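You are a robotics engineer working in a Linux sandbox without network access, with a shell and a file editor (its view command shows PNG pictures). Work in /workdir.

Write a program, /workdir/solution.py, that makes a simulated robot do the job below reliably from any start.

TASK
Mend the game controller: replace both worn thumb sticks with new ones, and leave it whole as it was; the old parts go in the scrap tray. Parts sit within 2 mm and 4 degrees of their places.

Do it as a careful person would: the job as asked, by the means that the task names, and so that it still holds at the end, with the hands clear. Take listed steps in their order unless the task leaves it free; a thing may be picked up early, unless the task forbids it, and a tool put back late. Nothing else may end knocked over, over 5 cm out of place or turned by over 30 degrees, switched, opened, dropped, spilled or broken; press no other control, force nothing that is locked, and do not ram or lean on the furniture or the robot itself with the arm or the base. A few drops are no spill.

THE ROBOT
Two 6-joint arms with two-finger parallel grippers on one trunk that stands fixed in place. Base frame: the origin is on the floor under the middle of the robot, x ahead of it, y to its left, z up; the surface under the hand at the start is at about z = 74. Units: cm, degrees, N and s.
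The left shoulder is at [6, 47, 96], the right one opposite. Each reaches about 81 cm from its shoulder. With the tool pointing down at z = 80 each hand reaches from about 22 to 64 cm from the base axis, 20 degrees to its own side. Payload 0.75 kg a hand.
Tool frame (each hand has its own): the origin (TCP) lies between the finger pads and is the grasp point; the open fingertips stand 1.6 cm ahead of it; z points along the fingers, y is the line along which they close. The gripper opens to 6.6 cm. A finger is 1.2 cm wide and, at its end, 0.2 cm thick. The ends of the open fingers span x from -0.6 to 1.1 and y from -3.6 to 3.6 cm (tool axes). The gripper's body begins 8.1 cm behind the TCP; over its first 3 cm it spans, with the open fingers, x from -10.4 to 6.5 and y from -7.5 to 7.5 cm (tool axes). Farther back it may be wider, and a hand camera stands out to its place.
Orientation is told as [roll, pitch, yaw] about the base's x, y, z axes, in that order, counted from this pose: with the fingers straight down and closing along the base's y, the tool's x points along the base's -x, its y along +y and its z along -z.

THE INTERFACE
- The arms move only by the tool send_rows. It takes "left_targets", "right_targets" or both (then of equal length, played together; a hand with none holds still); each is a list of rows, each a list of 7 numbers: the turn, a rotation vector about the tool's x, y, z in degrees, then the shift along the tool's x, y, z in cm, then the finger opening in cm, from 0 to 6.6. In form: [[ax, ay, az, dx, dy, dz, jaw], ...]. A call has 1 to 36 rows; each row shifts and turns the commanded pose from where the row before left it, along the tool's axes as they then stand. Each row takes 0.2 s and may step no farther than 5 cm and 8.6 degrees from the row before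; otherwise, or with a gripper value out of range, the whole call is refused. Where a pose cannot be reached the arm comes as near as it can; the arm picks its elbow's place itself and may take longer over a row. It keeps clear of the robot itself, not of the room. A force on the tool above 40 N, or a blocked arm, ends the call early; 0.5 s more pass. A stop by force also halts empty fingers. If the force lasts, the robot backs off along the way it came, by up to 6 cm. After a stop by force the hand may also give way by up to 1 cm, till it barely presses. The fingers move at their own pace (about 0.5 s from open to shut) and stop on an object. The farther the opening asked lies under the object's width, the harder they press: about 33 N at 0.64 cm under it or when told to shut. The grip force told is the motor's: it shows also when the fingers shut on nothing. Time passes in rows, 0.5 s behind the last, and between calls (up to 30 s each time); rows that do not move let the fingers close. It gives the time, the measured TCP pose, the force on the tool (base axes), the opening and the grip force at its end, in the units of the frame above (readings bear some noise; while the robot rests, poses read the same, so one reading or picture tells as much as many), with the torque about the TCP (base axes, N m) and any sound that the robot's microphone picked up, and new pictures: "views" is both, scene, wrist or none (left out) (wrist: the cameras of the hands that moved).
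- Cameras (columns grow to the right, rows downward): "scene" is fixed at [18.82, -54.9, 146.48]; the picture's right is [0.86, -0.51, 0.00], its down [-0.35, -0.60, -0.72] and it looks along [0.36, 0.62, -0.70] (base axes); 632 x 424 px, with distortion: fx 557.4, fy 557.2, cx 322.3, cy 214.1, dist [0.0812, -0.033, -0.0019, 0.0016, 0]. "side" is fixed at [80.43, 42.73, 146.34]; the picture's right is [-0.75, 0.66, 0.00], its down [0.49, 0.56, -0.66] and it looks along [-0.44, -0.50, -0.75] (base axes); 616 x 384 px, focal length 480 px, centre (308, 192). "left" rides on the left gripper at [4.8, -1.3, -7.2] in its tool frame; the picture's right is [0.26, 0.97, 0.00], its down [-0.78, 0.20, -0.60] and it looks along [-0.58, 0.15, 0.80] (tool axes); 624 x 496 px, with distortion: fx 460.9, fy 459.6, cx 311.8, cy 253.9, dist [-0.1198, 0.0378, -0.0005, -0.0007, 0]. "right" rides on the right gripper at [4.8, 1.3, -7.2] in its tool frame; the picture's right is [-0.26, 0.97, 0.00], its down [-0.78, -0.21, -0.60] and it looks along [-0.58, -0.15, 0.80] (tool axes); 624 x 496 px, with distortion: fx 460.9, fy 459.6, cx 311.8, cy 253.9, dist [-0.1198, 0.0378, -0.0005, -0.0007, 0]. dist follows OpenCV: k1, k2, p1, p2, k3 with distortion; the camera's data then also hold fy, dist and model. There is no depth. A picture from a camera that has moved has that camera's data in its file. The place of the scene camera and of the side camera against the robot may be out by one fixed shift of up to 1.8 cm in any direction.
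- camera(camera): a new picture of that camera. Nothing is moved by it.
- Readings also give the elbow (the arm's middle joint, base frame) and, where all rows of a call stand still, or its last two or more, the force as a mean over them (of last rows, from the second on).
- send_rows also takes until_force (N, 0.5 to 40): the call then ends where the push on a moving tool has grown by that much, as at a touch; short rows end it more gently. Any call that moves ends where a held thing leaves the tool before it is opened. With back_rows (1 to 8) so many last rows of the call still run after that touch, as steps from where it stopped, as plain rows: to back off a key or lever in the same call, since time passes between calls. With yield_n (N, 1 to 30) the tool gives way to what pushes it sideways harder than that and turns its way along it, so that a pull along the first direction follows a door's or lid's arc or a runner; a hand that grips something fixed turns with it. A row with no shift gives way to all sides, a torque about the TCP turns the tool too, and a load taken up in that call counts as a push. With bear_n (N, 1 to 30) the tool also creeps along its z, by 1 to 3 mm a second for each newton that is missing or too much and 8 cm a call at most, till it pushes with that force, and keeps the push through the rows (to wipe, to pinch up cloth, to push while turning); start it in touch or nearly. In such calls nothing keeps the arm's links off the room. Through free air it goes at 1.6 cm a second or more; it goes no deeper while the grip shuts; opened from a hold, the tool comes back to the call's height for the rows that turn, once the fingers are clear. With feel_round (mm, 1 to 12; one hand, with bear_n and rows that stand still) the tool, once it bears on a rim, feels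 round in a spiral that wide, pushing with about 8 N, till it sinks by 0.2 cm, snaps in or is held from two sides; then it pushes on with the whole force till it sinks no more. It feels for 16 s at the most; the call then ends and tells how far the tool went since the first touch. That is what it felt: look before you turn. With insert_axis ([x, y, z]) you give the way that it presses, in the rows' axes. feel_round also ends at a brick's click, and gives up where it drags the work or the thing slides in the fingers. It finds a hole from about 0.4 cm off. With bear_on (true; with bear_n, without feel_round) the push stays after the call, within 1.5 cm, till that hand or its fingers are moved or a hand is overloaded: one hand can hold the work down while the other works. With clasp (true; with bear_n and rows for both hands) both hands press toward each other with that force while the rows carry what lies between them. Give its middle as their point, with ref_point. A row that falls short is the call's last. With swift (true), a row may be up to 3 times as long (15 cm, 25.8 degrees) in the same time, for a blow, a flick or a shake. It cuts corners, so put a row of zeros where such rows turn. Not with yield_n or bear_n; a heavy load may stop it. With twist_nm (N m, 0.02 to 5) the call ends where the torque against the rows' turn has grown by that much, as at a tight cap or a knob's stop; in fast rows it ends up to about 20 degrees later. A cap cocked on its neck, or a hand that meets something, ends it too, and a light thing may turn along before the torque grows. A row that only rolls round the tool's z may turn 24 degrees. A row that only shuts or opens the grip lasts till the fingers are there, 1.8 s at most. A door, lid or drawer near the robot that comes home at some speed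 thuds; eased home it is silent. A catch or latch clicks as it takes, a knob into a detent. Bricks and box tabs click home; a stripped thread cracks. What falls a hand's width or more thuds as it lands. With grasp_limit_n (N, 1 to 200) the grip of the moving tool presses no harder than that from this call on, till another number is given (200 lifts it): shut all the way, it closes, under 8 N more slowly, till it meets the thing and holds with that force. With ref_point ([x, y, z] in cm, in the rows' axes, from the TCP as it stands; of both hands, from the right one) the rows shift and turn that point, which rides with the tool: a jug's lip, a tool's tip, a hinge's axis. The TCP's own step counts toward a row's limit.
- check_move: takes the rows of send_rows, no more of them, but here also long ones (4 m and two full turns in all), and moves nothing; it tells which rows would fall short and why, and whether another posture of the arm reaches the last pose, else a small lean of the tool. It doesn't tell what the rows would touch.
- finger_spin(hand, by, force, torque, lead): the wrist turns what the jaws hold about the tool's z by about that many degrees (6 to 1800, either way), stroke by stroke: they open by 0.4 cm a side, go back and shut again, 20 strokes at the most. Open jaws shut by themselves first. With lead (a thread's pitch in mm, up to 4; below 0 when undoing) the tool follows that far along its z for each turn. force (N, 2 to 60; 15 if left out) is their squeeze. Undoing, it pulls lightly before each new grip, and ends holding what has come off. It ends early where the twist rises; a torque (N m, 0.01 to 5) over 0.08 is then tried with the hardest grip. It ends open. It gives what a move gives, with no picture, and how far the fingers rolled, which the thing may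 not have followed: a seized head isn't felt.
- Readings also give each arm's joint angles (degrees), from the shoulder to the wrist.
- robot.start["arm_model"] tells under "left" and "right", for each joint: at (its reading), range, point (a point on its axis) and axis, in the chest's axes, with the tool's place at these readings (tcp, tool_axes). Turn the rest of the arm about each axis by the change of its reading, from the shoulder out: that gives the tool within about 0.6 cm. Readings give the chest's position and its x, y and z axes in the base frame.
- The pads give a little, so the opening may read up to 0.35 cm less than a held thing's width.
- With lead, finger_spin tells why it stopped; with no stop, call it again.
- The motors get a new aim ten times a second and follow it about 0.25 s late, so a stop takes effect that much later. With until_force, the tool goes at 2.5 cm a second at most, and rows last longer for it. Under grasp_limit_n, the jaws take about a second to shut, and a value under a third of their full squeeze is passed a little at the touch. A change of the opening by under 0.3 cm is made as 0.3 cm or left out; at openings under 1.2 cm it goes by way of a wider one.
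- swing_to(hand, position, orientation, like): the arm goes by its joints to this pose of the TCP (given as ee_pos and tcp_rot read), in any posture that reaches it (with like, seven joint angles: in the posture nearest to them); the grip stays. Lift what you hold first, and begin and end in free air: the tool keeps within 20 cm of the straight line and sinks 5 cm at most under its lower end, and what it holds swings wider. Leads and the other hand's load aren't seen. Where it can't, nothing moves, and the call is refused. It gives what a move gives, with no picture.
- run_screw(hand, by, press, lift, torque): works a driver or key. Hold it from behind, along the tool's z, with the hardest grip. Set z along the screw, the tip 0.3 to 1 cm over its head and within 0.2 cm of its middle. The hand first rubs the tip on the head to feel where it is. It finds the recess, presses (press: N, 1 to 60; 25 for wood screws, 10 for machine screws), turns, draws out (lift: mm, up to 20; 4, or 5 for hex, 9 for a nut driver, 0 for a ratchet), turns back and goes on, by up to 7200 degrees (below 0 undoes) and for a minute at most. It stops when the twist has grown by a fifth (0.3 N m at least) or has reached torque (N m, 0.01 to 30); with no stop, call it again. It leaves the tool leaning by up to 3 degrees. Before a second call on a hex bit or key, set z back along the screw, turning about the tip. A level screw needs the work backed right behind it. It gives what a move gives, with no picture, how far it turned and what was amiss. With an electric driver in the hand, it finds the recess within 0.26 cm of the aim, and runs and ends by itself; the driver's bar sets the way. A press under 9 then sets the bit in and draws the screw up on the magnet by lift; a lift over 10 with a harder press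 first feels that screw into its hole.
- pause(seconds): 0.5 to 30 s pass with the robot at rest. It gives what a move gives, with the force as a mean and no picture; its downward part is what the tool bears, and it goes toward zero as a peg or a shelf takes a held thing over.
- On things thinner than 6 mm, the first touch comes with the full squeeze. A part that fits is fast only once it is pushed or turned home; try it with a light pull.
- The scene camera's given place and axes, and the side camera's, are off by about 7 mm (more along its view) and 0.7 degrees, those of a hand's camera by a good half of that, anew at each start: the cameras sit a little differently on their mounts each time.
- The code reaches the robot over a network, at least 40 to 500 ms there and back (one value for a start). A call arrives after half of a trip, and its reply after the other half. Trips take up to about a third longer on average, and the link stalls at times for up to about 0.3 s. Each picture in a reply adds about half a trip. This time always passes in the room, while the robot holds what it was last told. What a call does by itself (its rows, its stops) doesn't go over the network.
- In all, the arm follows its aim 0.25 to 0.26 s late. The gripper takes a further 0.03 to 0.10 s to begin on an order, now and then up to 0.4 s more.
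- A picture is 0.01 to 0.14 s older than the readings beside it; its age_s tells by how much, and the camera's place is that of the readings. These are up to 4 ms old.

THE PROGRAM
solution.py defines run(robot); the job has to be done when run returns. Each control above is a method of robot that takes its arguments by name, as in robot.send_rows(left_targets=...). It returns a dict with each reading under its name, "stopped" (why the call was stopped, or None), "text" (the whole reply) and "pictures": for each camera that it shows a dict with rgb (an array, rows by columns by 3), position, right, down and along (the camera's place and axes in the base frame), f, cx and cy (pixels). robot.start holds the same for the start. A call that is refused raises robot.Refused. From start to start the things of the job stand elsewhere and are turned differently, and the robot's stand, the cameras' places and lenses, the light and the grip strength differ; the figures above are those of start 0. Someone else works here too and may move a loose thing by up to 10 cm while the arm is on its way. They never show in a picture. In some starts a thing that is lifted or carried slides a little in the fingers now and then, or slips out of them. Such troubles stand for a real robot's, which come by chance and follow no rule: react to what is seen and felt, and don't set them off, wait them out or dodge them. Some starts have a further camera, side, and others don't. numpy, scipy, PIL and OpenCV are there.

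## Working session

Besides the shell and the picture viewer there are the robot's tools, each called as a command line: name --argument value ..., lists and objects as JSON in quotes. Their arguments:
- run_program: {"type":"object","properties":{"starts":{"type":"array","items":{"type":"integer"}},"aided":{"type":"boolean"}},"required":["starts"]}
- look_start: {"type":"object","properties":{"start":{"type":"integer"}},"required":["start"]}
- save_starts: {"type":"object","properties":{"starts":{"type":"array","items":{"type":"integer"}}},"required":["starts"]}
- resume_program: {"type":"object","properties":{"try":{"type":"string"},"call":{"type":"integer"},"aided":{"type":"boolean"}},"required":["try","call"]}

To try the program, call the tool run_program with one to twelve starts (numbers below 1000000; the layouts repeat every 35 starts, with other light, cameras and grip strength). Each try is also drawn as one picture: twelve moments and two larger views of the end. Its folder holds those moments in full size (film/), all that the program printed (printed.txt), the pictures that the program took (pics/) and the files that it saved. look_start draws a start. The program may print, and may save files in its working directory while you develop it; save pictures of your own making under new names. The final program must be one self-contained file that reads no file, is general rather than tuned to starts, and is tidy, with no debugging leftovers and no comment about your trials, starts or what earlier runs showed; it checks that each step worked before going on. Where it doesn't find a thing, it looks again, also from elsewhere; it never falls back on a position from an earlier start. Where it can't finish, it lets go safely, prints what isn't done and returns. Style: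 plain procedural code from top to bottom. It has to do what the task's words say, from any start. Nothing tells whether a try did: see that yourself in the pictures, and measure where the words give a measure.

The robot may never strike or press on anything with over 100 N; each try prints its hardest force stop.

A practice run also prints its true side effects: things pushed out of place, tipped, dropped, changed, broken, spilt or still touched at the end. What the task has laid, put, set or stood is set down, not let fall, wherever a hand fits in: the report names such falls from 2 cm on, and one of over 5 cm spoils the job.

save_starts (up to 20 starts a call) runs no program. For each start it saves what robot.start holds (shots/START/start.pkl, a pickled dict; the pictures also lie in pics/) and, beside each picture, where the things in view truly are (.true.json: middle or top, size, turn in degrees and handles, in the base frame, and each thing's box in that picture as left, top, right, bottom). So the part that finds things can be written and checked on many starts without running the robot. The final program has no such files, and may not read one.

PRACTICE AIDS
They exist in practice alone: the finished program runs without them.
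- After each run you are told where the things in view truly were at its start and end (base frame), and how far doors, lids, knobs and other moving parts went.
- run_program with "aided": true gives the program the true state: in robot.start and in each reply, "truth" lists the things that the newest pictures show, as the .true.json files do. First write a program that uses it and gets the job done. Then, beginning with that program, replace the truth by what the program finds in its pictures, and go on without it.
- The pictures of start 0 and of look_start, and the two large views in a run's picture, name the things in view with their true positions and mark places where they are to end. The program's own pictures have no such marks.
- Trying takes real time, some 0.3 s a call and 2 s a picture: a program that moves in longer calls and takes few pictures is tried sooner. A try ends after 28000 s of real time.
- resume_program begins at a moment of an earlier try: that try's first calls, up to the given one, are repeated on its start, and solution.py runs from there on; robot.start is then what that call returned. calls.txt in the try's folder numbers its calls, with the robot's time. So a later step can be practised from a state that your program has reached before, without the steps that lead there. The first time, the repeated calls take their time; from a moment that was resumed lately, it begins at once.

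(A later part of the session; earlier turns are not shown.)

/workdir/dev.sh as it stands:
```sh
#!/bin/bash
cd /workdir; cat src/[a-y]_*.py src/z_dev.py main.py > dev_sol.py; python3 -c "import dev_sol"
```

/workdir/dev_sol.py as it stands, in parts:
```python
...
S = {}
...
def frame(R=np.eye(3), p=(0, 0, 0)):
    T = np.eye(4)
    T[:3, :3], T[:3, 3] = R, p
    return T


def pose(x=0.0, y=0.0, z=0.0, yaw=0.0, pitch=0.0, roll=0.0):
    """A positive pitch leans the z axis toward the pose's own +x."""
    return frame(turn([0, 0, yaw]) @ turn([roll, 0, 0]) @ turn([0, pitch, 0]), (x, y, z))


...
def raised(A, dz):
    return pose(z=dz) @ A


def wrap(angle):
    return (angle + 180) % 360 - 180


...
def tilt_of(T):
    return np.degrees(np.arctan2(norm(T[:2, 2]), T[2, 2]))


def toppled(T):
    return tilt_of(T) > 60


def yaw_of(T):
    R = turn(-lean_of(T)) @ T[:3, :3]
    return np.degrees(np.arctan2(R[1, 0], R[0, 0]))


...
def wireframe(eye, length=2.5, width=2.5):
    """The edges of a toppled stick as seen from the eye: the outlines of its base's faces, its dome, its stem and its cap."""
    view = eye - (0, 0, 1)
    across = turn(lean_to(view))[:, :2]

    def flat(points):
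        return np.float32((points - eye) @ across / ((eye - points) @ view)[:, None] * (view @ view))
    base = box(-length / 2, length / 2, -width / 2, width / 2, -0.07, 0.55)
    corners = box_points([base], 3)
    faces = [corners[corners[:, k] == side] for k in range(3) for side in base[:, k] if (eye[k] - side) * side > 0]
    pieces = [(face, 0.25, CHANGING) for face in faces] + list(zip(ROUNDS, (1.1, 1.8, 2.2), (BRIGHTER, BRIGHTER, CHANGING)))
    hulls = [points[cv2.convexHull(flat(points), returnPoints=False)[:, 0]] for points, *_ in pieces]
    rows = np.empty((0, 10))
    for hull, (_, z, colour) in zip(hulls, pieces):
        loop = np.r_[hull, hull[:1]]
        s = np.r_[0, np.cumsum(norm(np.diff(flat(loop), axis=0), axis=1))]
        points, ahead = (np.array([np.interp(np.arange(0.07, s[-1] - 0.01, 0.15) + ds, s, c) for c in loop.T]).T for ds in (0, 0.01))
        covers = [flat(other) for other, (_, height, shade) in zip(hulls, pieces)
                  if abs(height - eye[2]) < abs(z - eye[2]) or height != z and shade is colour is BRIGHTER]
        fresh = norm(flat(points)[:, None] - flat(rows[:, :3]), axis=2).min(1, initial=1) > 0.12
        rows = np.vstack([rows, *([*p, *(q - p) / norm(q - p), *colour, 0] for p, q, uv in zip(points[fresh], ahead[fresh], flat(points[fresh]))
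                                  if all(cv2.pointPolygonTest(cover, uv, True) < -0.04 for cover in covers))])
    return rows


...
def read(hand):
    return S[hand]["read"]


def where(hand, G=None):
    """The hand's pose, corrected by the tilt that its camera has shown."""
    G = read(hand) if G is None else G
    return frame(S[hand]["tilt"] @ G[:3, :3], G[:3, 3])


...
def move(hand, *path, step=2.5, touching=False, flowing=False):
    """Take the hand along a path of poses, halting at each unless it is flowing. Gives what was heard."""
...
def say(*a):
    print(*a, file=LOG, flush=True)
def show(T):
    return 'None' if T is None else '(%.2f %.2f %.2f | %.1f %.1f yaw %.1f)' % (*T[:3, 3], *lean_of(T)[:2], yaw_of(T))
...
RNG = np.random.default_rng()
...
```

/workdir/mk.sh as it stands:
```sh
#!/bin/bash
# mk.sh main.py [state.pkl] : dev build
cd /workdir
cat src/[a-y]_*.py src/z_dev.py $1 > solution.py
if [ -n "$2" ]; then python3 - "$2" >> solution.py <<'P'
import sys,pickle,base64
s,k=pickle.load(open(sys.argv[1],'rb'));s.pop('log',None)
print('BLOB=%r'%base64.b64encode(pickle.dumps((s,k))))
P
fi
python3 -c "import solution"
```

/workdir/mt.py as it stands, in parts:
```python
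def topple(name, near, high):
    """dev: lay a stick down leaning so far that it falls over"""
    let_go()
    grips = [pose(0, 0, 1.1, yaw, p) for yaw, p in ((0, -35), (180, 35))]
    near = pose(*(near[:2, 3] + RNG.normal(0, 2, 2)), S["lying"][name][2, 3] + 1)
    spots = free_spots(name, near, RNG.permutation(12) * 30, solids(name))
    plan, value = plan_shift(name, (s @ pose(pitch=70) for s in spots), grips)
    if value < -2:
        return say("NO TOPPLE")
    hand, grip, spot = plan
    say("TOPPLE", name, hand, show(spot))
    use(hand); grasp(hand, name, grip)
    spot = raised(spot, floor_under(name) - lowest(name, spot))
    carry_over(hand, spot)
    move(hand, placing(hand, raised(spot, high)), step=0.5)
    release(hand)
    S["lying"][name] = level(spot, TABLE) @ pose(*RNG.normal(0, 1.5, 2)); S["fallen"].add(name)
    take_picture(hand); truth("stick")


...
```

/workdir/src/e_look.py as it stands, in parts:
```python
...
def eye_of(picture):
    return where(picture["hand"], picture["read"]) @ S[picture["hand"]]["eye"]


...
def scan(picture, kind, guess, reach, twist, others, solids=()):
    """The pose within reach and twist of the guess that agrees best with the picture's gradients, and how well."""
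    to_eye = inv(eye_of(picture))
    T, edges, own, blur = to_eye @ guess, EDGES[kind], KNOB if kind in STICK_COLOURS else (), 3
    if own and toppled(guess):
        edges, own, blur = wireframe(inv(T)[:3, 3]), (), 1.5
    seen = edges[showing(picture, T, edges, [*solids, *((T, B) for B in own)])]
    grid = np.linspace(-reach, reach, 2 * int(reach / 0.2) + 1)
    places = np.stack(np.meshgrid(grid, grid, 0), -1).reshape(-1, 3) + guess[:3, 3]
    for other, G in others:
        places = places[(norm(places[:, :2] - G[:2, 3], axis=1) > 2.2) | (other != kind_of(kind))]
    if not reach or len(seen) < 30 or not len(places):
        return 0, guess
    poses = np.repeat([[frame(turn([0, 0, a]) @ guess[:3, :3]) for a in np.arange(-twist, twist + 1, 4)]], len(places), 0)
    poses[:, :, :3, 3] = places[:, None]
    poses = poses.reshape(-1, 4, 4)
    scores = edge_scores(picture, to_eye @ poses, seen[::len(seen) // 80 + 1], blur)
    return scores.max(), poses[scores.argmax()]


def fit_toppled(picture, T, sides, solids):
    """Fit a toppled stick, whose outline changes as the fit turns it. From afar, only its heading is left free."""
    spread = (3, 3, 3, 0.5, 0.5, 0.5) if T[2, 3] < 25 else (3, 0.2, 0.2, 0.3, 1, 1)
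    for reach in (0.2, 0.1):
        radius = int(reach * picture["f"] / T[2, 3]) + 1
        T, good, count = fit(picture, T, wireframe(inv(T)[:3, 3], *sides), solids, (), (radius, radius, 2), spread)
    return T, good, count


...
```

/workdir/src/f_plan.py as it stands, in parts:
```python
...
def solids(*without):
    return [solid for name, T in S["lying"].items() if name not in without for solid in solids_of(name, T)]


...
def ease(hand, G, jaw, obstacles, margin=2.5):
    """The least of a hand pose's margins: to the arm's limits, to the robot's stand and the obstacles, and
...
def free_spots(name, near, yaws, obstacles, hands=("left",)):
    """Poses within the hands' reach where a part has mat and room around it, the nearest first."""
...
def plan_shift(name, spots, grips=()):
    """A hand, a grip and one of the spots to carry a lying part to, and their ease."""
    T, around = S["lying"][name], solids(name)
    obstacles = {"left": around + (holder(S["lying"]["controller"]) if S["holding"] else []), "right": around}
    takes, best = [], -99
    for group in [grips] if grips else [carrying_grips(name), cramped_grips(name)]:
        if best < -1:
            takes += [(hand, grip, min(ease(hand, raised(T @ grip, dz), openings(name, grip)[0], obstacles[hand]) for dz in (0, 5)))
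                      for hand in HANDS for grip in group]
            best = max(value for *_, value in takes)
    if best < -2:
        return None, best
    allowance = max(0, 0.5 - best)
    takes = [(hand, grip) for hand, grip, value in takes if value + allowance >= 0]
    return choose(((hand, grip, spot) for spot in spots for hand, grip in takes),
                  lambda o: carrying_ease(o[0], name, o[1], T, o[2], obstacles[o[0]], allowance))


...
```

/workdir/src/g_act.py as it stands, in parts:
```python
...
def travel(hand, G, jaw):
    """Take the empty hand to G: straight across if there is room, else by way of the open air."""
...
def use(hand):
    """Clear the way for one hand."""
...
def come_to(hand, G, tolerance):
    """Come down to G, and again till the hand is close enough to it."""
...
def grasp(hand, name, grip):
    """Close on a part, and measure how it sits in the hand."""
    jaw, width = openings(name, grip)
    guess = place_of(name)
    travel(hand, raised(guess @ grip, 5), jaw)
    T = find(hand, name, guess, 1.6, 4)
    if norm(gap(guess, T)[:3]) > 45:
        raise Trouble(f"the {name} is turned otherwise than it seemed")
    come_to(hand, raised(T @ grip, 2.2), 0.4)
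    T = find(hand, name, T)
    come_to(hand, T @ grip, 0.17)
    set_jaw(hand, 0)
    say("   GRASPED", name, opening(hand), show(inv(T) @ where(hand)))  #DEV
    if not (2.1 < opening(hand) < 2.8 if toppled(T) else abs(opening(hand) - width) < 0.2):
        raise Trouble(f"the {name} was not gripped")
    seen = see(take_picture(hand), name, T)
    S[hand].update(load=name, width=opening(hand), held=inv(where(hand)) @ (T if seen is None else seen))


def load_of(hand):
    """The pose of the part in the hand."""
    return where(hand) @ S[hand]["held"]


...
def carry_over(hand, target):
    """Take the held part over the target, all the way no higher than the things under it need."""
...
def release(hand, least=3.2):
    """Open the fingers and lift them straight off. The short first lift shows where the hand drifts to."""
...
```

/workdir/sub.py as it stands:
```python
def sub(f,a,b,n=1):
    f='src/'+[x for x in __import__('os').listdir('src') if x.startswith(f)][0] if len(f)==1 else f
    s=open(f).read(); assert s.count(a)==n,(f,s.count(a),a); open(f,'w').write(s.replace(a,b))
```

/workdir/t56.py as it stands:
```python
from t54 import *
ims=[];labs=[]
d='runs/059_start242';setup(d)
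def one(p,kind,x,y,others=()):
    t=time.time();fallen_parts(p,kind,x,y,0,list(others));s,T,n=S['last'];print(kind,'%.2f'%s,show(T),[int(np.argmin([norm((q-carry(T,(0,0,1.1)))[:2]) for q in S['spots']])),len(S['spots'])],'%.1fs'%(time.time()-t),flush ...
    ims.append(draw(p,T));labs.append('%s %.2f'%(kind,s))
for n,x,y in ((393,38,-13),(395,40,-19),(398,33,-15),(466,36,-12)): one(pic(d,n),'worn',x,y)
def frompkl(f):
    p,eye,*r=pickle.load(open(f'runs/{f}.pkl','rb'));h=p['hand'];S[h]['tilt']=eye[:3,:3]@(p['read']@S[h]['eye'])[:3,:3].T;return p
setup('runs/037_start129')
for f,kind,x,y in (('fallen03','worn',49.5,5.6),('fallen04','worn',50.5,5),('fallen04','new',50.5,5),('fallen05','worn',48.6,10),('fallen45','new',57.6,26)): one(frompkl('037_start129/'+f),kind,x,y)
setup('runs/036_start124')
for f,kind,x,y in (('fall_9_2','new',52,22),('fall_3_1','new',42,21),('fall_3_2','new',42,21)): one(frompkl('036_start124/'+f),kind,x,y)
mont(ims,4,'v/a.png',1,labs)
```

```bash
cd /workdir; cat lg.sh; for s in 140 141 143; do echo "#### $s"; grep -n "MISHAP\|TOPPLE\|FALLEN\|SHIFT\|TROUBLE\|GRASPED\|TRUTH new\|see#.* new" runs/060_start$s/log.txt | sed -n '/MISHAP/,$p' | cut -c1-230; done
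```

```text
#!/bin/bash
# lg.sh run-dir : short log
grep -v "^  t=\|^      miss\|see#\|TRUTH\|^SAVED\|^FINGERS" $1/log.txt | cut -c1-${2:-150}
#### 140
72:===== MISHAP new 1
73:NO TOPPLE
74:===== MISHAP new 2
75:TOPPLE new 2 left (48.50 1.00 75.00 | -70.0 0.0 yaw 90.0)
78:  see#40 l new 12/142 (50.50 28.78 74.22 | -0.0 0.0 yaw 89.8) hand in it (-1.53 -1.60 6.03 | 2.2 -34.8 yaw 3.4)
79:  see#41 l new 13/159 (50.29 29.21 73.88 | -0.0 0.0 yaw 177.1) hand in it (-1.90 1.87 6.37 | -34.7 -3.8 yaw -84.0)
80:  see#42 l new 10/123 (52.87 29.52 74.04 | -0.0 -0.0 yaw 77.4) hand in it (-2.39 0.27 6.21 | 9.7 -33.5 yaw 15.8)
81:  see#43 l new 12/129 (52.75 29.45 74.07 | -0.0 0.0 yaw 173.1) hand in it (0.39 2.27 6.17 | -34.3 -6.3 yaw -79.9)
82:  see#44 l new 14/112 (50.31 26.88 75.54 | -0.0 -0.0 yaw 94.9) hand in it (0.21 -1.81 4.70 | -0.8 -34.9 yaw -1.7)
83:  see#45 l new 13/118 (50.31 26.91 75.52 | 0.0 0.0 yaw -163.9) hand in it (-1.80 0.17 4.72 | -34.0 7.6 yaw -102.9)
84:  see#46 l new 7/58 (53.18 24.98 77.34 | 0.1 0.0 yaw 101.9) hand in it (2.44 0.61 2.90 | -5.1 -34.4 yaw -8.8)
85:  see#47 l new 5/60 (52.34 30.42 73.32 | -0.0 -0.0 yaw -172.0) hand in it (0.69 3.11 6.93 | -34.8 2.8 yaw -94.8)
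86:TROUBLE the new 2 is not where it was
88:   TRUTH new thumb stick [48.7, 22.5, 75.3] -89.0 0 [74.0, 76.5]
89:   TRUTH new thumb stick [59.1, 6.4, 75.3] -71.0 0 [74.0, 76.5]
109:  see#48 l new 171/172 (48.59 22.45 73.18 | 0.0 0.1 yaw 94.7) hand in it (10.71 -4.09 28.78 | 8.3 31.2 yaw -14.2)
110:  see#49 l new 140/179 (48.41 22.29 72.30 | 0.3 0.2 yaw -175.4) hand in it (-4.22 -11.00 29.61 | 31.4 -8.2 yaw -104.1)
111:TOPPLE new 2 left (47.00 -0.50 75.00 | -70.0 0.0 yaw 90.0)
114:  see#50 l new 22/53 (49.84 22.11 74.93 | 0.1 -0.1 yaw 89.3) hand in it (0.34 1.17 5.21 | 3.4 -34.9 yaw 5.4)
115:  see#51 l new 32/58 (49.82 22.32 74.75 | 0.1 -0.2 yaw 172.9) hand in it (1.15 -0.00 5.40 | -34.3 -7.3 yaw -78.3)
116:TROUBLE the new 2 is turned otherwise than it seemed
118:   TRUTH new thumb stick [48.7, 22.5, 75.3] -89.0 0 [74.0, 76.5]
119:   TRUTH new thumb stick [59.1, 6.4, 75.3] -71.0 0 [74.0, 76.5]
#### 141
71:===== MISHAP new 1
72:NO TOPPLE
73:===== MISHAP new 2
74:NO TOPPLE
#### 143
80:===== MISHAP new 1
81:TOPPLE new 1 left (30.50 -0.50 75.00 | -35.0 60.6 yaw 30.0)
84:  see#30 l new 45/52 (50.32 18.64 74.22 | 0.1 -0.7 yaw 70.4) hand in it (0.13 0.14 5.98 | 2.1 -34.6 yaw 2.7)
85:  see#31 l new 43/62 (50.52 19.70 73.28 | -0.0 -0.1 yaw 161.6) hand in it (0.05 0.97 6.92 | -35.0 -1.0 yaw -88.3)
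92:  see#32 l new 99/144 (50.26 18.59 74.26 | 0.0 -1.1 yaw 72.8) hand in it (0.03 0.02 3.11 | -1.4 -34.4 yaw -2.8)
93:  see#33 l new 71/148 (50.06 18.33 74.45 | -0.2 -0.1 yaw 162.8) hand in it (-0.04 -0.30 2.91 | -35.0 2.2 yaw -92.5)
97:   GRASPED new 1 1.67 (-0.08 -0.11 1.15 | -0.4 -34.8 yaw 0.3)
98:  see#34 l new 65/104 (50.37 18.40 74.33 | -0.1 -1.1 yaw 72.1) hand in it (0.07 0.05 1.08 | 0.0 -35.0 yaw 1.0)
111:   TRUTH new thumb stick [46.8, 11.5, 75.3] 81.0 0 [74.0, 76.5]
112:   TRUTH new thumb stick [34.2, 0.8, 75.1] -96.0 100 [73.7, 76.5]
116:TROUBLE toppled on purpose
118:   TRUTH new thumb stick [46.8, 11.5, 75.3] 81.0 0 [74.0, 76.5]
119:   TRUTH new thumb stick [34.2, 0.8, 75.1] -96.0 100 [73.7, 76.5]
129:  see#35 l new 0/0 (46.89 11.53 74.00 | 0.0 0.0 yaw 81.3) hand in it (-9.84 13.81 28.62 | -0.2 32.6 yaw -1.1)
130:  see#36 l new 0/0 (46.89 11.53 74.00 | 0.0 0.0 yaw 81.3) hand in it (-9.84 13.81 28.62 | -0.2 32.6 yaw -1.1)
131:  see#37 l new 0/0 (46.89 11.53 74.70 | 0.0 0.0 yaw 81.3) hand in it (-9.84 13.81 27.92 | -0.2 32.6 yaw -1.1)
132:  see#38 l new 0/0 (46.89 11.53 73.30 | 0.0 0.0 yaw 81.3) hand in it (-9.84 13.81 29.32 | -0.2 32.6 yaw -1.1)
133:   FALLEN new 0.82 (35.70 0.73 75.44 | -9.6 -100.4 yaw 175.8)
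134:   TRUTH new thumb stick [46.8, 11.5, 75.3] 81.0 0 [74.0, 76.5]
135:   TRUTH new thumb stick [34.2, 0.8, 75.1] -96.0 100 [73.7, 76.5]
137:SHIFT controller left (0.00 0.00 0.75 | -0.0 -35.0 yaw 180.0) (40.04 -4.26 74.00 | -0.0 0.0 yaw -112.4) -> (39.50 13.00 74.00 | -0.0 0.0 yaw -92.0) 0.20100258077293598
151:   GRASPED controller 5.36 (0.05 0.00 0.75 | -0.0 -35.2 yaw 179.9)
174:  see#44 l new 125/127 (46.97 11.71 73.89 | -0.1 -0.0 yaw 81.7) hand in it (-5.95 10.09 28.01 | -0.1 31.6 yaw -0.5)
175:   FALLEN new 0.91 (35.57 0.85 75.18 | -11.0 -100.2 yaw 174.8)
176:   TRUTH new thumb stick [46.8, 11.5, 75.3] 81.0 0 [74.0, 76.5]
177:   TRUTH new thumb stick [34.2, 0.8, 75.1] -96.0 100 [73.7, 76.5]
179:SHIFT new 1 right (0.32 0.00 0.11 | -0.0 -65.8 yaw 180.0) (35.57 0.85 75.18 | -11.0 -100.2 yaw 174.8) -> (38.00 -0.50 75.18 | -30.8 0.0 yaw 90.0) 0.5
184:  see#45 r new 3/14 2/14 (35.39 0.87 75.02 | -10.7 -100.4 yaw 175.1) hand in it (-4.94 -0.13 -1.30 | -0.1 -65.1 yaw -179.9)
185:  see#46 r new 3/14 2/14 (35.39 0.87 75.02 | -10.7 -100.4 yaw 175.1) hand in it (-4.94 -0.13 -1.30 | -0.1 -65.1 yaw -179.9)
186:  see#47 r new 2/44 2/46 (35.35 0.45 75.86 | -18.5 -99.1 yaw 170.2) hand in it (-4.13 -0.61 -1.08 | -2.9 -64.9 yaw -177.6)
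187:  see#48 r new 0/6 0/4 (35.57 0.85 74.48 | -11.0 -100.2 yaw 174.8) hand in it (-5.51 -0.13 -1.21 | -0.1 -64.9 yaw -179.7)
188:TROUBLE the new 1 is not where it was
190:   TRUTH new thumb stick [46.8, 11.5, 75.3] 81.0 0 [74.0, 76.5]
191:   TRUTH new thumb stick [34.2, 0.8, 75.1] -96.0 100 [73.7, 76.5]
213:  see#49 l new 150/153 (46.97 11.74 73.90 | -0.3 -0.1 yaw 81.5) hand in it (-6.48 10.21 28.51 | -0.1 31.8 yaw -1.3)
214:   FALLEN new 0.89 (35.57 0.87 75.18 | -10.2 -100.3 yaw 175.4)
215:   TRUTH new thumb stick [46.8, 11.5, 75.3] 81.0 0 [74.0, 76.5]
216:   TRUTH new thumb stick [34.2, 0.8, 75.1] -96.0 100 [73.7, 76.5]
218:SHIFT new 1 right (0.32 0.00 0.11 | -0.0 -65.8 yaw 180.0) (35.57 0.87 75.18 | -10.2 -100.3 yaw 175.4) -> (38.00 -0.50 75.18 | -30.8 0.0 yaw 90.0) 0.5
223:  see#50 r new 5/66 4/71 (36.19 -0.74 75.16 | -3.1 -100.5 yaw 179.4) hand in it (-4.93 -1.54 -0.22 | 3.0 -65.3 yaw 178.5)
224:  see#51 r new 11/43 13/53 (34.56 -1.94 75.59 | -6.6 -102.4 yaw 176.4) hand in it (-4.14 -2.91 -1.76 | 2.8 -67.2 yaw -179.5)
225:  see#52 r new 9/46 9/53 (34.19 -1.51 75.95 | 4.2 -102.5 yaw -178.9) hand in it (-3.59 -2.45 -2.31 | 8.8 -67.1 yaw 179.2)
226:  see#53 r new 3/14 3/16 (35.63 0.87 74.54 | -10.4 -100.2 yaw 175.1) hand in it (-5.39 0.06 -0.94 | 0.0 -65.3 yaw -179.6)
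227:TROUBLE the new 1 is not where it was
229:   TRUTH new thumb stick [46.8, 11.5, 75.3] 81.0 0 [74.0, 76.5]
230:   TRUTH new thumb stick [37.4, -5.4, 75.1] -91.0 100 [73.7, 76.5]
252:  see#54 l new 131/134 (46.98 11.78 73.77 | -0.3 -0.2 yaw 81.2) hand in it (-6.79 10.66 28.61 | 0.3 31.7 yaw -1.6)
253:   FALLEN new 0.90 (38.85 -4.96 75.54 | -0.1 -100.9 yaw 180.0)
254:   TRUTH new thumb stick [46.8, 11.5, 75.3] 81.0 0 [74.0, 76.5]
255:   TRUTH new thumb stick [37.4, -5.4, 75.1] -91.0 100 [73.7, 76.5]
257:SHIFT new 1 right (0.32 0.00 0.11 | -0.0 -65.9 yaw 0.0) (38.85 -4.96 75.54 | -0.1 -100.9 yaw 180.0) -> (38.00 -5.00 75.54 | -26.8 -15.5 yaw 120.0) 1.2756066176223122
263:  see#55 r new 91/111 98/115 (37.98 -4.91 75.19 | 0.5 -99.0 yaw 179.9) hand in it (-5.20 -0.41 -1.69 | -0.0 -63.6 yaw -0.1)
266:  see#56 r new 72/95 73/106 (38.01 -5.00 75.37 | -0.3 -99.7 yaw 179.2) hand in it (-1.81 -0.19 -0.38 | -0.5 -66.2 yaw 0.0)
272:   GRASPED new 1 2.48 (0.35 -0.14 0.06 | -0.3 -65.7 yaw -0.1)
273:  see#57 r new 80/97 72/95 (37.97 -4.87 75.30 | 0.6 -99.0 yaw 178.8) hand in it (0.28 0.00 0.01 | 1.2 -64.9 yaw 0.7)
279:  see#58 r new 66/129 (37.84 -4.59 76.21 | -20.6 -12.9 yaw 117.3) hand in it (0.03 -0.05 -0.11 | 4.4 -57.8 yaw 3.1)
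280:  see#59 r new 65/123 (37.82 -4.60 76.22 | -20.6 -12.8 yaw 119.5) hand in it (0.04 -0.07 -0.11 | 2.1 -57.9 yaw 0.9)
281:  see#60 r new 94/164 (38.40 -5.57 76.83 | -22.6 -13.8 yaw 128.5) hand in it (1.30 -0.25 -0.15 | -7.5 -59.8 yaw -8.1)
294:  see#61 r new 0/0 (46.98 11.78 73.77 | -0.3 -0.2 yaw 81.2) hand in it (-23.97 5.37 28.61 | 10.6 -31.1 yaw -161.3)
295:  see#62 r new 0/0 (46.98 11.78 73.77 | -0.3 -0.2 yaw 81.2) hand in it (-23.97 5.37 28.61 | 10.6 -31.1 yaw -161.3)
296:  see#63 r new 0/0 (46.98 11.78 74.47 | -0.3 -0.2 yaw 81.2) hand in it (-23.97 5.37 27.91 | 10.6 -31.1 yaw -161.3)
297:  see#64 r new 0/0 (46.98 11.78 73.07 | -0.3 -0.2 yaw 81.2) hand in it (-23.97 5.37 29.31 | 10.6 -31.1 yaw -161.3)
298:   FALLEN new 0.97 (37.95 -2.78 74.88 | 1.3 0.0 yaw 20.9)
299:   TRUTH new thumb stick [46.8, 11.5, 75.3] 81.0 0 [74.0, 76.5]
300:   TRUTH new thumb stick [37.4, -3.8, 75.3] -159.0 0 [74.0, 76.5]
302:   TRUTH new thumb stick [46.8, 11.5, 75.3] 81.0 0 [74.0, 76.5]
303:   TRUTH new thumb stick [37.4, -3.8, 75.3] -159.0 0 [74.0, 76.5]
307:===== MISHAP new 2
308:NO TOPPLE
```

```bash
cd /workdir && python3 - <<'E'
from sub import sub
sub('a','''def wrap(''','''def above(G, dz):
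    """A hand's pose raised by dz, but drawn back along the hand if it leans toward its camera, which then keeps the place in view."""
    return G @ frame(p=dz * np.minimum(G[2, :3], (0, 1, 1)))


def wrap(''')
sub('f','min(ease(hand, raised(T @ grip, dz), openings','min(ease(hand, above(T @ grip, dz), openings')
sub('g','travel(hand, raised(guess @ grip, 5), jaw)','travel(hand, above(guess @ grip, 5), jaw)')
sub('g','come_to(hand, raised(T @ grip, 2.2), 0.4)','come_to(hand, above(T @ grip, 2.2), 0.4)')
sub('e','''    if own and toppled(guess):
        edges, own, blur''','''    if own and tilt_of(guess) > 18:
        edges, own, blur''')
sub('e','''    if own and toppled(guess):
        fits''','''    if own and tilt_of(guess) > 18:
        fits''')
sub('e','''    """Fit a toppled stick, whose outline changes as the fit turns it. From afar, only its heading is left free."""
    spread = (3, 3, 3, 0.5, 0.5, 0.5) if T[2, 3] < 25 else (3, 0.2, 0.2, 0.3, 1, 1)
''','''    """Fit a tilted stick, whose outline changes as the fit turns it. From afar, a toppled one may only turn on the table."""
    up, spread = (eye_of(picture) @ T)[2, :3] ** 2, (4, 4, 4, 0.5, 0.5, 0.5)
    if T[2, 3] > 25 and toppled(eye_of(picture) @ T):
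        spread = *0.2 + 3 * up, *1 - 0.7 * up
''')
sub('e','fit_toppled','fit_tilted',2)
sub('c','of a toppled stick as','of a tilted stick as')
s=open('mt.py').read()
a=s.index('    grips = ');b=s.index('    release(hand)')
s=s[:a]+'''    near = pose(*(near[:2, 3] + RNG.normal(0, 2, 2)), S["lying"][name][2, 3])
    spots = free_spots(name, near, RNG.permutation(12) * 30, solids(name))
    grips = [pose(0, 0, 1.0, yaw, 25) for yaw in range(0, 360, 30)]
    plan, value = plan_shift(name, spots, grips)
    if value < -2:
        return say("NO TOPPLE")
    hand, grip, spot = plan
    use(hand); grasp(hand, name, grip)
    carry_over(hand, spot)
    G = raised(spot @ grip, 2.5)
    G = max((pose(*G[:3, 3], yaw_of(G) + a, -42) for a in (0, 30, -30, 60, -60, 90, -90)), key=lambda G: min(0.3, ease(hand, G, 3, solids(name))))
    say("TOPPLE", name, hand, show(spot), ease(hand, G, 3, solids(name)))
    move(hand, raised(where(hand), 1), G)
    spot = load_of(hand)
'''+s[b:]
open('mt.py','w').write(s)
E
./dev.sh; timeout 300 python3 t56.py; ./mk.sh mt.py
```

```text
worn 0.93 (35.93 -17.44 75.81 | -87.4 -50.5 yaw 120.0) [0, 2] 1.1s
worn 0.90 (35.88 -17.20 75.88 | -86.5 -51.6 yaw 123.2) [0, 5] 0.8s
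worn 0.83 (35.79 -17.88 75.57 | -86.8 -51.2 yaw 118.4) [0, 2] 0.8s
worn 0.88 (35.83 -17.84 75.69 | -87.4 -50.6 yaw 120.1) [0, 3] 1.2s
worn 0.88 (48.13 4.75 75.60 | 18.9 99.1 yaw -12.8) [0, 7] 1.0s
worn 0.86 (48.64 3.79 75.48 | 13.9 100.0 yaw -9.4) [1, 6] 1.6s
new 0.81 (49.66 7.30 75.55 | -79.6 -62.1 yaw 127.2) [0, 6] 0.8s
worn 0.89 (48.92 3.69 75.59 | 14.8 99.8 yaw -10.0) [0, 9] 0.8s
new 0.77 (52.13 27.02 74.31 | -3.5 -1.7 yaw 63.1) [1, 8] 6.3s
new 0.73 (54.84 24.37 75.26 | 74.5 -68.0 yaw -132.5) [0, 7] 5.4s
new 0.90 (42.72 20.36 74.11 | -4.7 -1.7 yaw -16.7) [1, 8] 1.6s
new 0.79 (40.95 16.94 76.48 | 61.0 169.3 yaw -102.0) [0, 7] 6.2s
```

run_program --starts '[140,141,144,146]' --aided true

```text
start 140: the program ran to its end; ended at 119 s after 49 calls; force stops 0; side effects: none; picture: runs/061_start140/film.png
truly, at the start (base frame, cm): game controller middle [40.0, 9.0, 75.1], turned -131.0 degrees; new thumb stick middle [52.6, 27.0, 75.3], turned -88.0 degrees; new thumb stick middle [59.1, 6.4, 75.3], turned -71.0 degrees; stick retainer middle [41.6, 7.6, 75.7], turned -131.0 degrees; controller faceplate middle [41.8, 7.4, 76.1], turned -131.0 degrees; worn thumb stick middle [43.1, 9.4, 76.6], turned -131.0 degrees; worn thumb stick middle [40.1, 5.9, 76.6], turned -131.0 degrees; scrap top [53.8, -22.0, 74.4], turned -90.0 degrees; phone frame middle [37.6, 41.0, 75.4], turned -90.0 degrees; flat battery middle [46.8, 41.0, 75.4], turned -90.0 degrees; large parts rest middle [46.8, 41.0, 74.9], turned -90.0 degrees; phone back shell middle [56.0, 41.0, 75.5], turned -90.0 degrees; scrap tray middle [53.8, -22.0, 75.4], turned -90.0 degrees
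truly, at the end (base frame, cm): game controller middle [40.0, 9.0, 75.1], turned -131.0 degrees; new thumb stick middle [42.9, -3.1, 75.3], turned 161.0 degrees; new thumb stick middle [59.1, 6.4, 75.3], turned -71.0 degrees; stick retainer middle [41.6, 7.6, 75.7], turned -131.0 degrees; controller faceplate middle [41.8, 7.4, 76.1], turned -131.0 degrees; worn thumb stick middle [43.1, 9.4, 76.6], turned -131.0 degrees; worn thumb stick middle [40.1, 5.9, 76.6], turned -131.0 degrees; scrap top [53.8, -22.0, 74.4], turned -90.0 degrees; phone frame middle [37.6, 41.0, 75.4], turned -90.0 degrees; flat battery middle [46.8, 41.0, 75.4], turned -90.0 degrees; cloth tray middle [46.8, -45.0, 75.1], turned -90.0 degrees; large parts rest middle [46.8, 41.0, 74.9], turned -90.0 degrees; phone back shell middle [56.0, 41.0, 75.5], turned -90.0 degrees; scrap tray middle [53.8, -22.0, 75.4], turned -90.0 degrees
Trouble: toppled on purpose.
new 2 recovered: True

start 141: the program ran to its end; ended at 145 s after 74 calls; force stops 0; side effects: none; picture: runs/061_start141/film.png
truly, at the start (base frame, cm): game controller middle [37.7, 6.8, 75.1], turned -104.0 degrees; new thumb stick middle [48.6, 10.4, 75.3], turned 78.0 degrees; new thumb stick middle [51.2, 18.1, 75.3], turned -68.0 degrees; stick retainer middle [39.8, 6.3, 75.7], turned -104.0 degrees; controller faceplate middle [40.1, 6.2, 76.1], turned -104.0 degrees; worn thumb stick middle [40.3, 8.5, 76.6], turned -104.0 degrees; worn thumb stick middle [39.2, 4.1, 76.6], turned -104.0 degrees; scrap top [48.8, -12.0, 74.4], turned -90.0 degrees; scrap tray middle [48.8, -12.0, 75.4], turned -90.0 degrees; phone back shell middle [51.0, 51.0, 75.5], turned -90.0 degrees; flat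 battery middle [41.8, 51.0, 75.4], turned -90.0 degrees; large parts rest middle [41.8, 51.0, 74.9], turned -90.0 degrees; phone frame middle [32.6, 51.0, 75.4], turned -90.0 degrees; cloth tray middle [41.8, -35.0, 75.1], turned -90.0 degrees; controller leaflet middle [70.4, 8.6, 87.3], turned -87.0 degrees
truly, at the end (base frame, cm): game controller middle [37.7, 6.8, 75.1], turned -104.0 degrees; new thumb stick middle [48.3, 5.0, 75.3], turned 45.0 degrees; new thumb stick middle [51.3, 7.3, 75.3], turned -69.0 degrees; stick retainer middle [39.8, 6.3, 75.7], turned -104.0 degrees; controller faceplate middle [40.1, 6.2, 76.1], turned -104.0 degrees; worn thumb stick middle [40.3, 8.5, 76.6], turned -104.0 degrees; worn thumb stick middle [39.2, 4.1, 76.6], turned -104.0 degrees; scrap top [48.8, -12.0, 74.4], turned -90.0 degrees; cloth tray middle [41.8, -35.0, 75.1], turned -90.0 degrees; phone frame middle [32.6, 51.0, 75.4], turned -90.0 degrees; flat battery middle [41.8, 51.0, 75.4], turned -90.0 degrees; large parts rest middle [41.8, 51.0, 74.9], turned -90.0 degrees; phone back shell middle [51.0, 51.0, 75.5], turned -90.0 degrees; scrap tray middle [48.8, -12.0, 75.4], turned -90.0 degrees
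Trouble: the new 1 is not where it was.
Trouble: toppled on purpose.
new 1 recovered: True
Trouble: toppled on purpose.
new 2 recovered: True

start 144: the program ran to its end; ended at 320 s after 150 calls; force stops 0; side effects: none; picture: runs/061_start144/film.png
truly, at the start (base frame, cm): game controller middle [36.1, 3.0, 75.1], turned -129.0 degrees; new thumb stick middle [50.2, 9.2, 75.3], turned 103.0 degrees; new thumb stick middle [39.1, -11.0, 75.3], turned -33.0 degrees; stick retainer middle [37.7, 1.7, 75.7], turned -129.0 degrees; controller faceplate middle [37.9, 1.5, 76.1], turned -129.0 degrees; worn thumb stick middle [39.1, 3.5, 76.6], turned -129.0 degrees; worn thumb stick middle [36.3, -0.1, 76.6], turned -129.0 degrees; scrap top [43.8, -22.0, 74.4], turned -90.0 degrees; scrap tray middle [43.8, -22.0, 75.4], turned -90.0 degrees; flat battery middle [36.8, 41.0, 75.4], turned -90.0 degrees; large parts rest middle [36.8, 41.0, 74.9], turned -90.0 degrees; phone back shell middle [46.0, 41.0, 75.5], turned -90.0 degrees; phone frame middle [27.6, 41.0, 75.4], turned -90.0 degrees; controller leaflet middle [65.9, -5.6, 87.3], turned -91.0 degrees; cloth tray middle [36.8, -45.0, 75.1], turned -90.0 degrees
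truly, at the end (base frame, cm): game controller middle [36.1, 3.0, 75.1], turned -129.0 degrees; new thumb stick middle [31.9, -7.8, 75.3], turned -87.0 degrees; new thumb stick middle [40.8, -6.4, 75.3], turned 62.0 degrees; controller faceplate middle [37.9, 1.5, 76.1], turned -129.0 degrees; worn thumb stick middle [39.1, 3.5, 76.6], turned -129.0 degrees; worn thumb stick middle [36.3, -0.1, 76.6], turned -129.0 degrees; scrap top [43.8, -22.0, 74.4], turned -90.0 degrees; flat battery middle [36.8, 41.0, 75.4], turned -90.0 degrees; phone frame middle [27.6, 41.0, 75.4], turned -90.0 degrees; large parts rest middle [36.8, 41.0, 74.9], turned -90.0 degrees; cloth tray middle [36.8, -45.0, 75.1], turned -90.0 degrees; phone back shell middle [46.0, 41.0, 75.5], turned -90.0 degrees; scrap tray middle [43.8, -22.0, 75.4], turned -90.0 degrees; phone leaflet middle [64.7, 61.5, 87.3], turned -90.0 degrees
Trouble: toppled on purpose.
Trouble: the new 1 is not where it was.
new 1 recovered: True
Trouble: toppled on purpose.
new 2 recovered: True

start 146: the program ran to its end; ended at 162 s after 78 calls; force stops 0; side effects: none; picture: runs/061_start146/film.png
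truly, at the start (base frame, cm): game controller middle [38.5, 15.3, 75.1], turned -35.0 degrees; new thumb stick middle [46.1, 30.7, 75.3], turned -22.0 degrees; new thumb stick middle [29.7, 37.2, 75.3], turned -138.0 degrees; controller faceplate middle [39.9, 17.2, 76.1], turned -35.0 degrees; worn thumb stick middle [37.8, 18.3, 76.6], turned -35.0 degrees; worn thumb stick middle [41.6, 15.6, 76.6], turned -35.0 degrees; scrap top [43.8, -7.0, 74.4], turned -90.0 degrees; scrap tray middle [43.8, -7.0, 75.4], turned -90.0 degrees; flat battery middle [36.8, 56.0, 75.4], turned -90.0 degrees; phone frame middle [27.6, 56.0, 75.4], turned -90.0 degrees; large parts rest middle [36.8, 56.0, 74.9], turned -90.0 degrees; phone back shell middle [46.0, 56.0, 75.5], turned -90.0 degrees; cloth tray middle [36.8, -30.0, 75.1], turned -90.0 degrees; controller leaflet middle [68.1, 11.6, 87.3], turned -81.0 degrees
truly, at the end (base frame, cm): game controller middle [38.5, 15.2, 75.1], turned -36.0 degrees; new thumb stick middle [31.5, 7.4, 75.3], turned -11.0 degrees; new thumb stick middle [29.7, 37.2, 75.3], turned -138.0 degrees; controller faceplate middle [39.9, 17.2, 76.1], turned -36.0 degrees; worn thumb stick middle [37.9, 18.3, 76.6], turned -36.0 degrees; worn thumb stick middle [41.6, 15.6, 76.6], turned -36.0 degrees; scrap top [43.8, -7.0, 74.4], turned -90.0 degrees; cloth tray middle [36.8, -30.0, 75.1], turned -90.0 degrees; flat battery middle [36.8, 56.0, 75.4], turned -90.0 degrees; phone frame middle [27.6, 56.0, 75.4], turned -90.0 degrees; large parts rest middle [36.8, 56.0, 74.9], turned -90.0 degrees; phone back shell middle [46.0, 56.0, 75.5], turned -90.0 degrees; scrap tray middle [43.8, -7.0, 75.4], turned -90.0 degrees
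Trouble: toppled on purpose.
new 1 recovered: True
Trouble: the new 2 is turned otherwise than it seemed.
Trouble: the new 2 is turned otherwise than it seemed.
```

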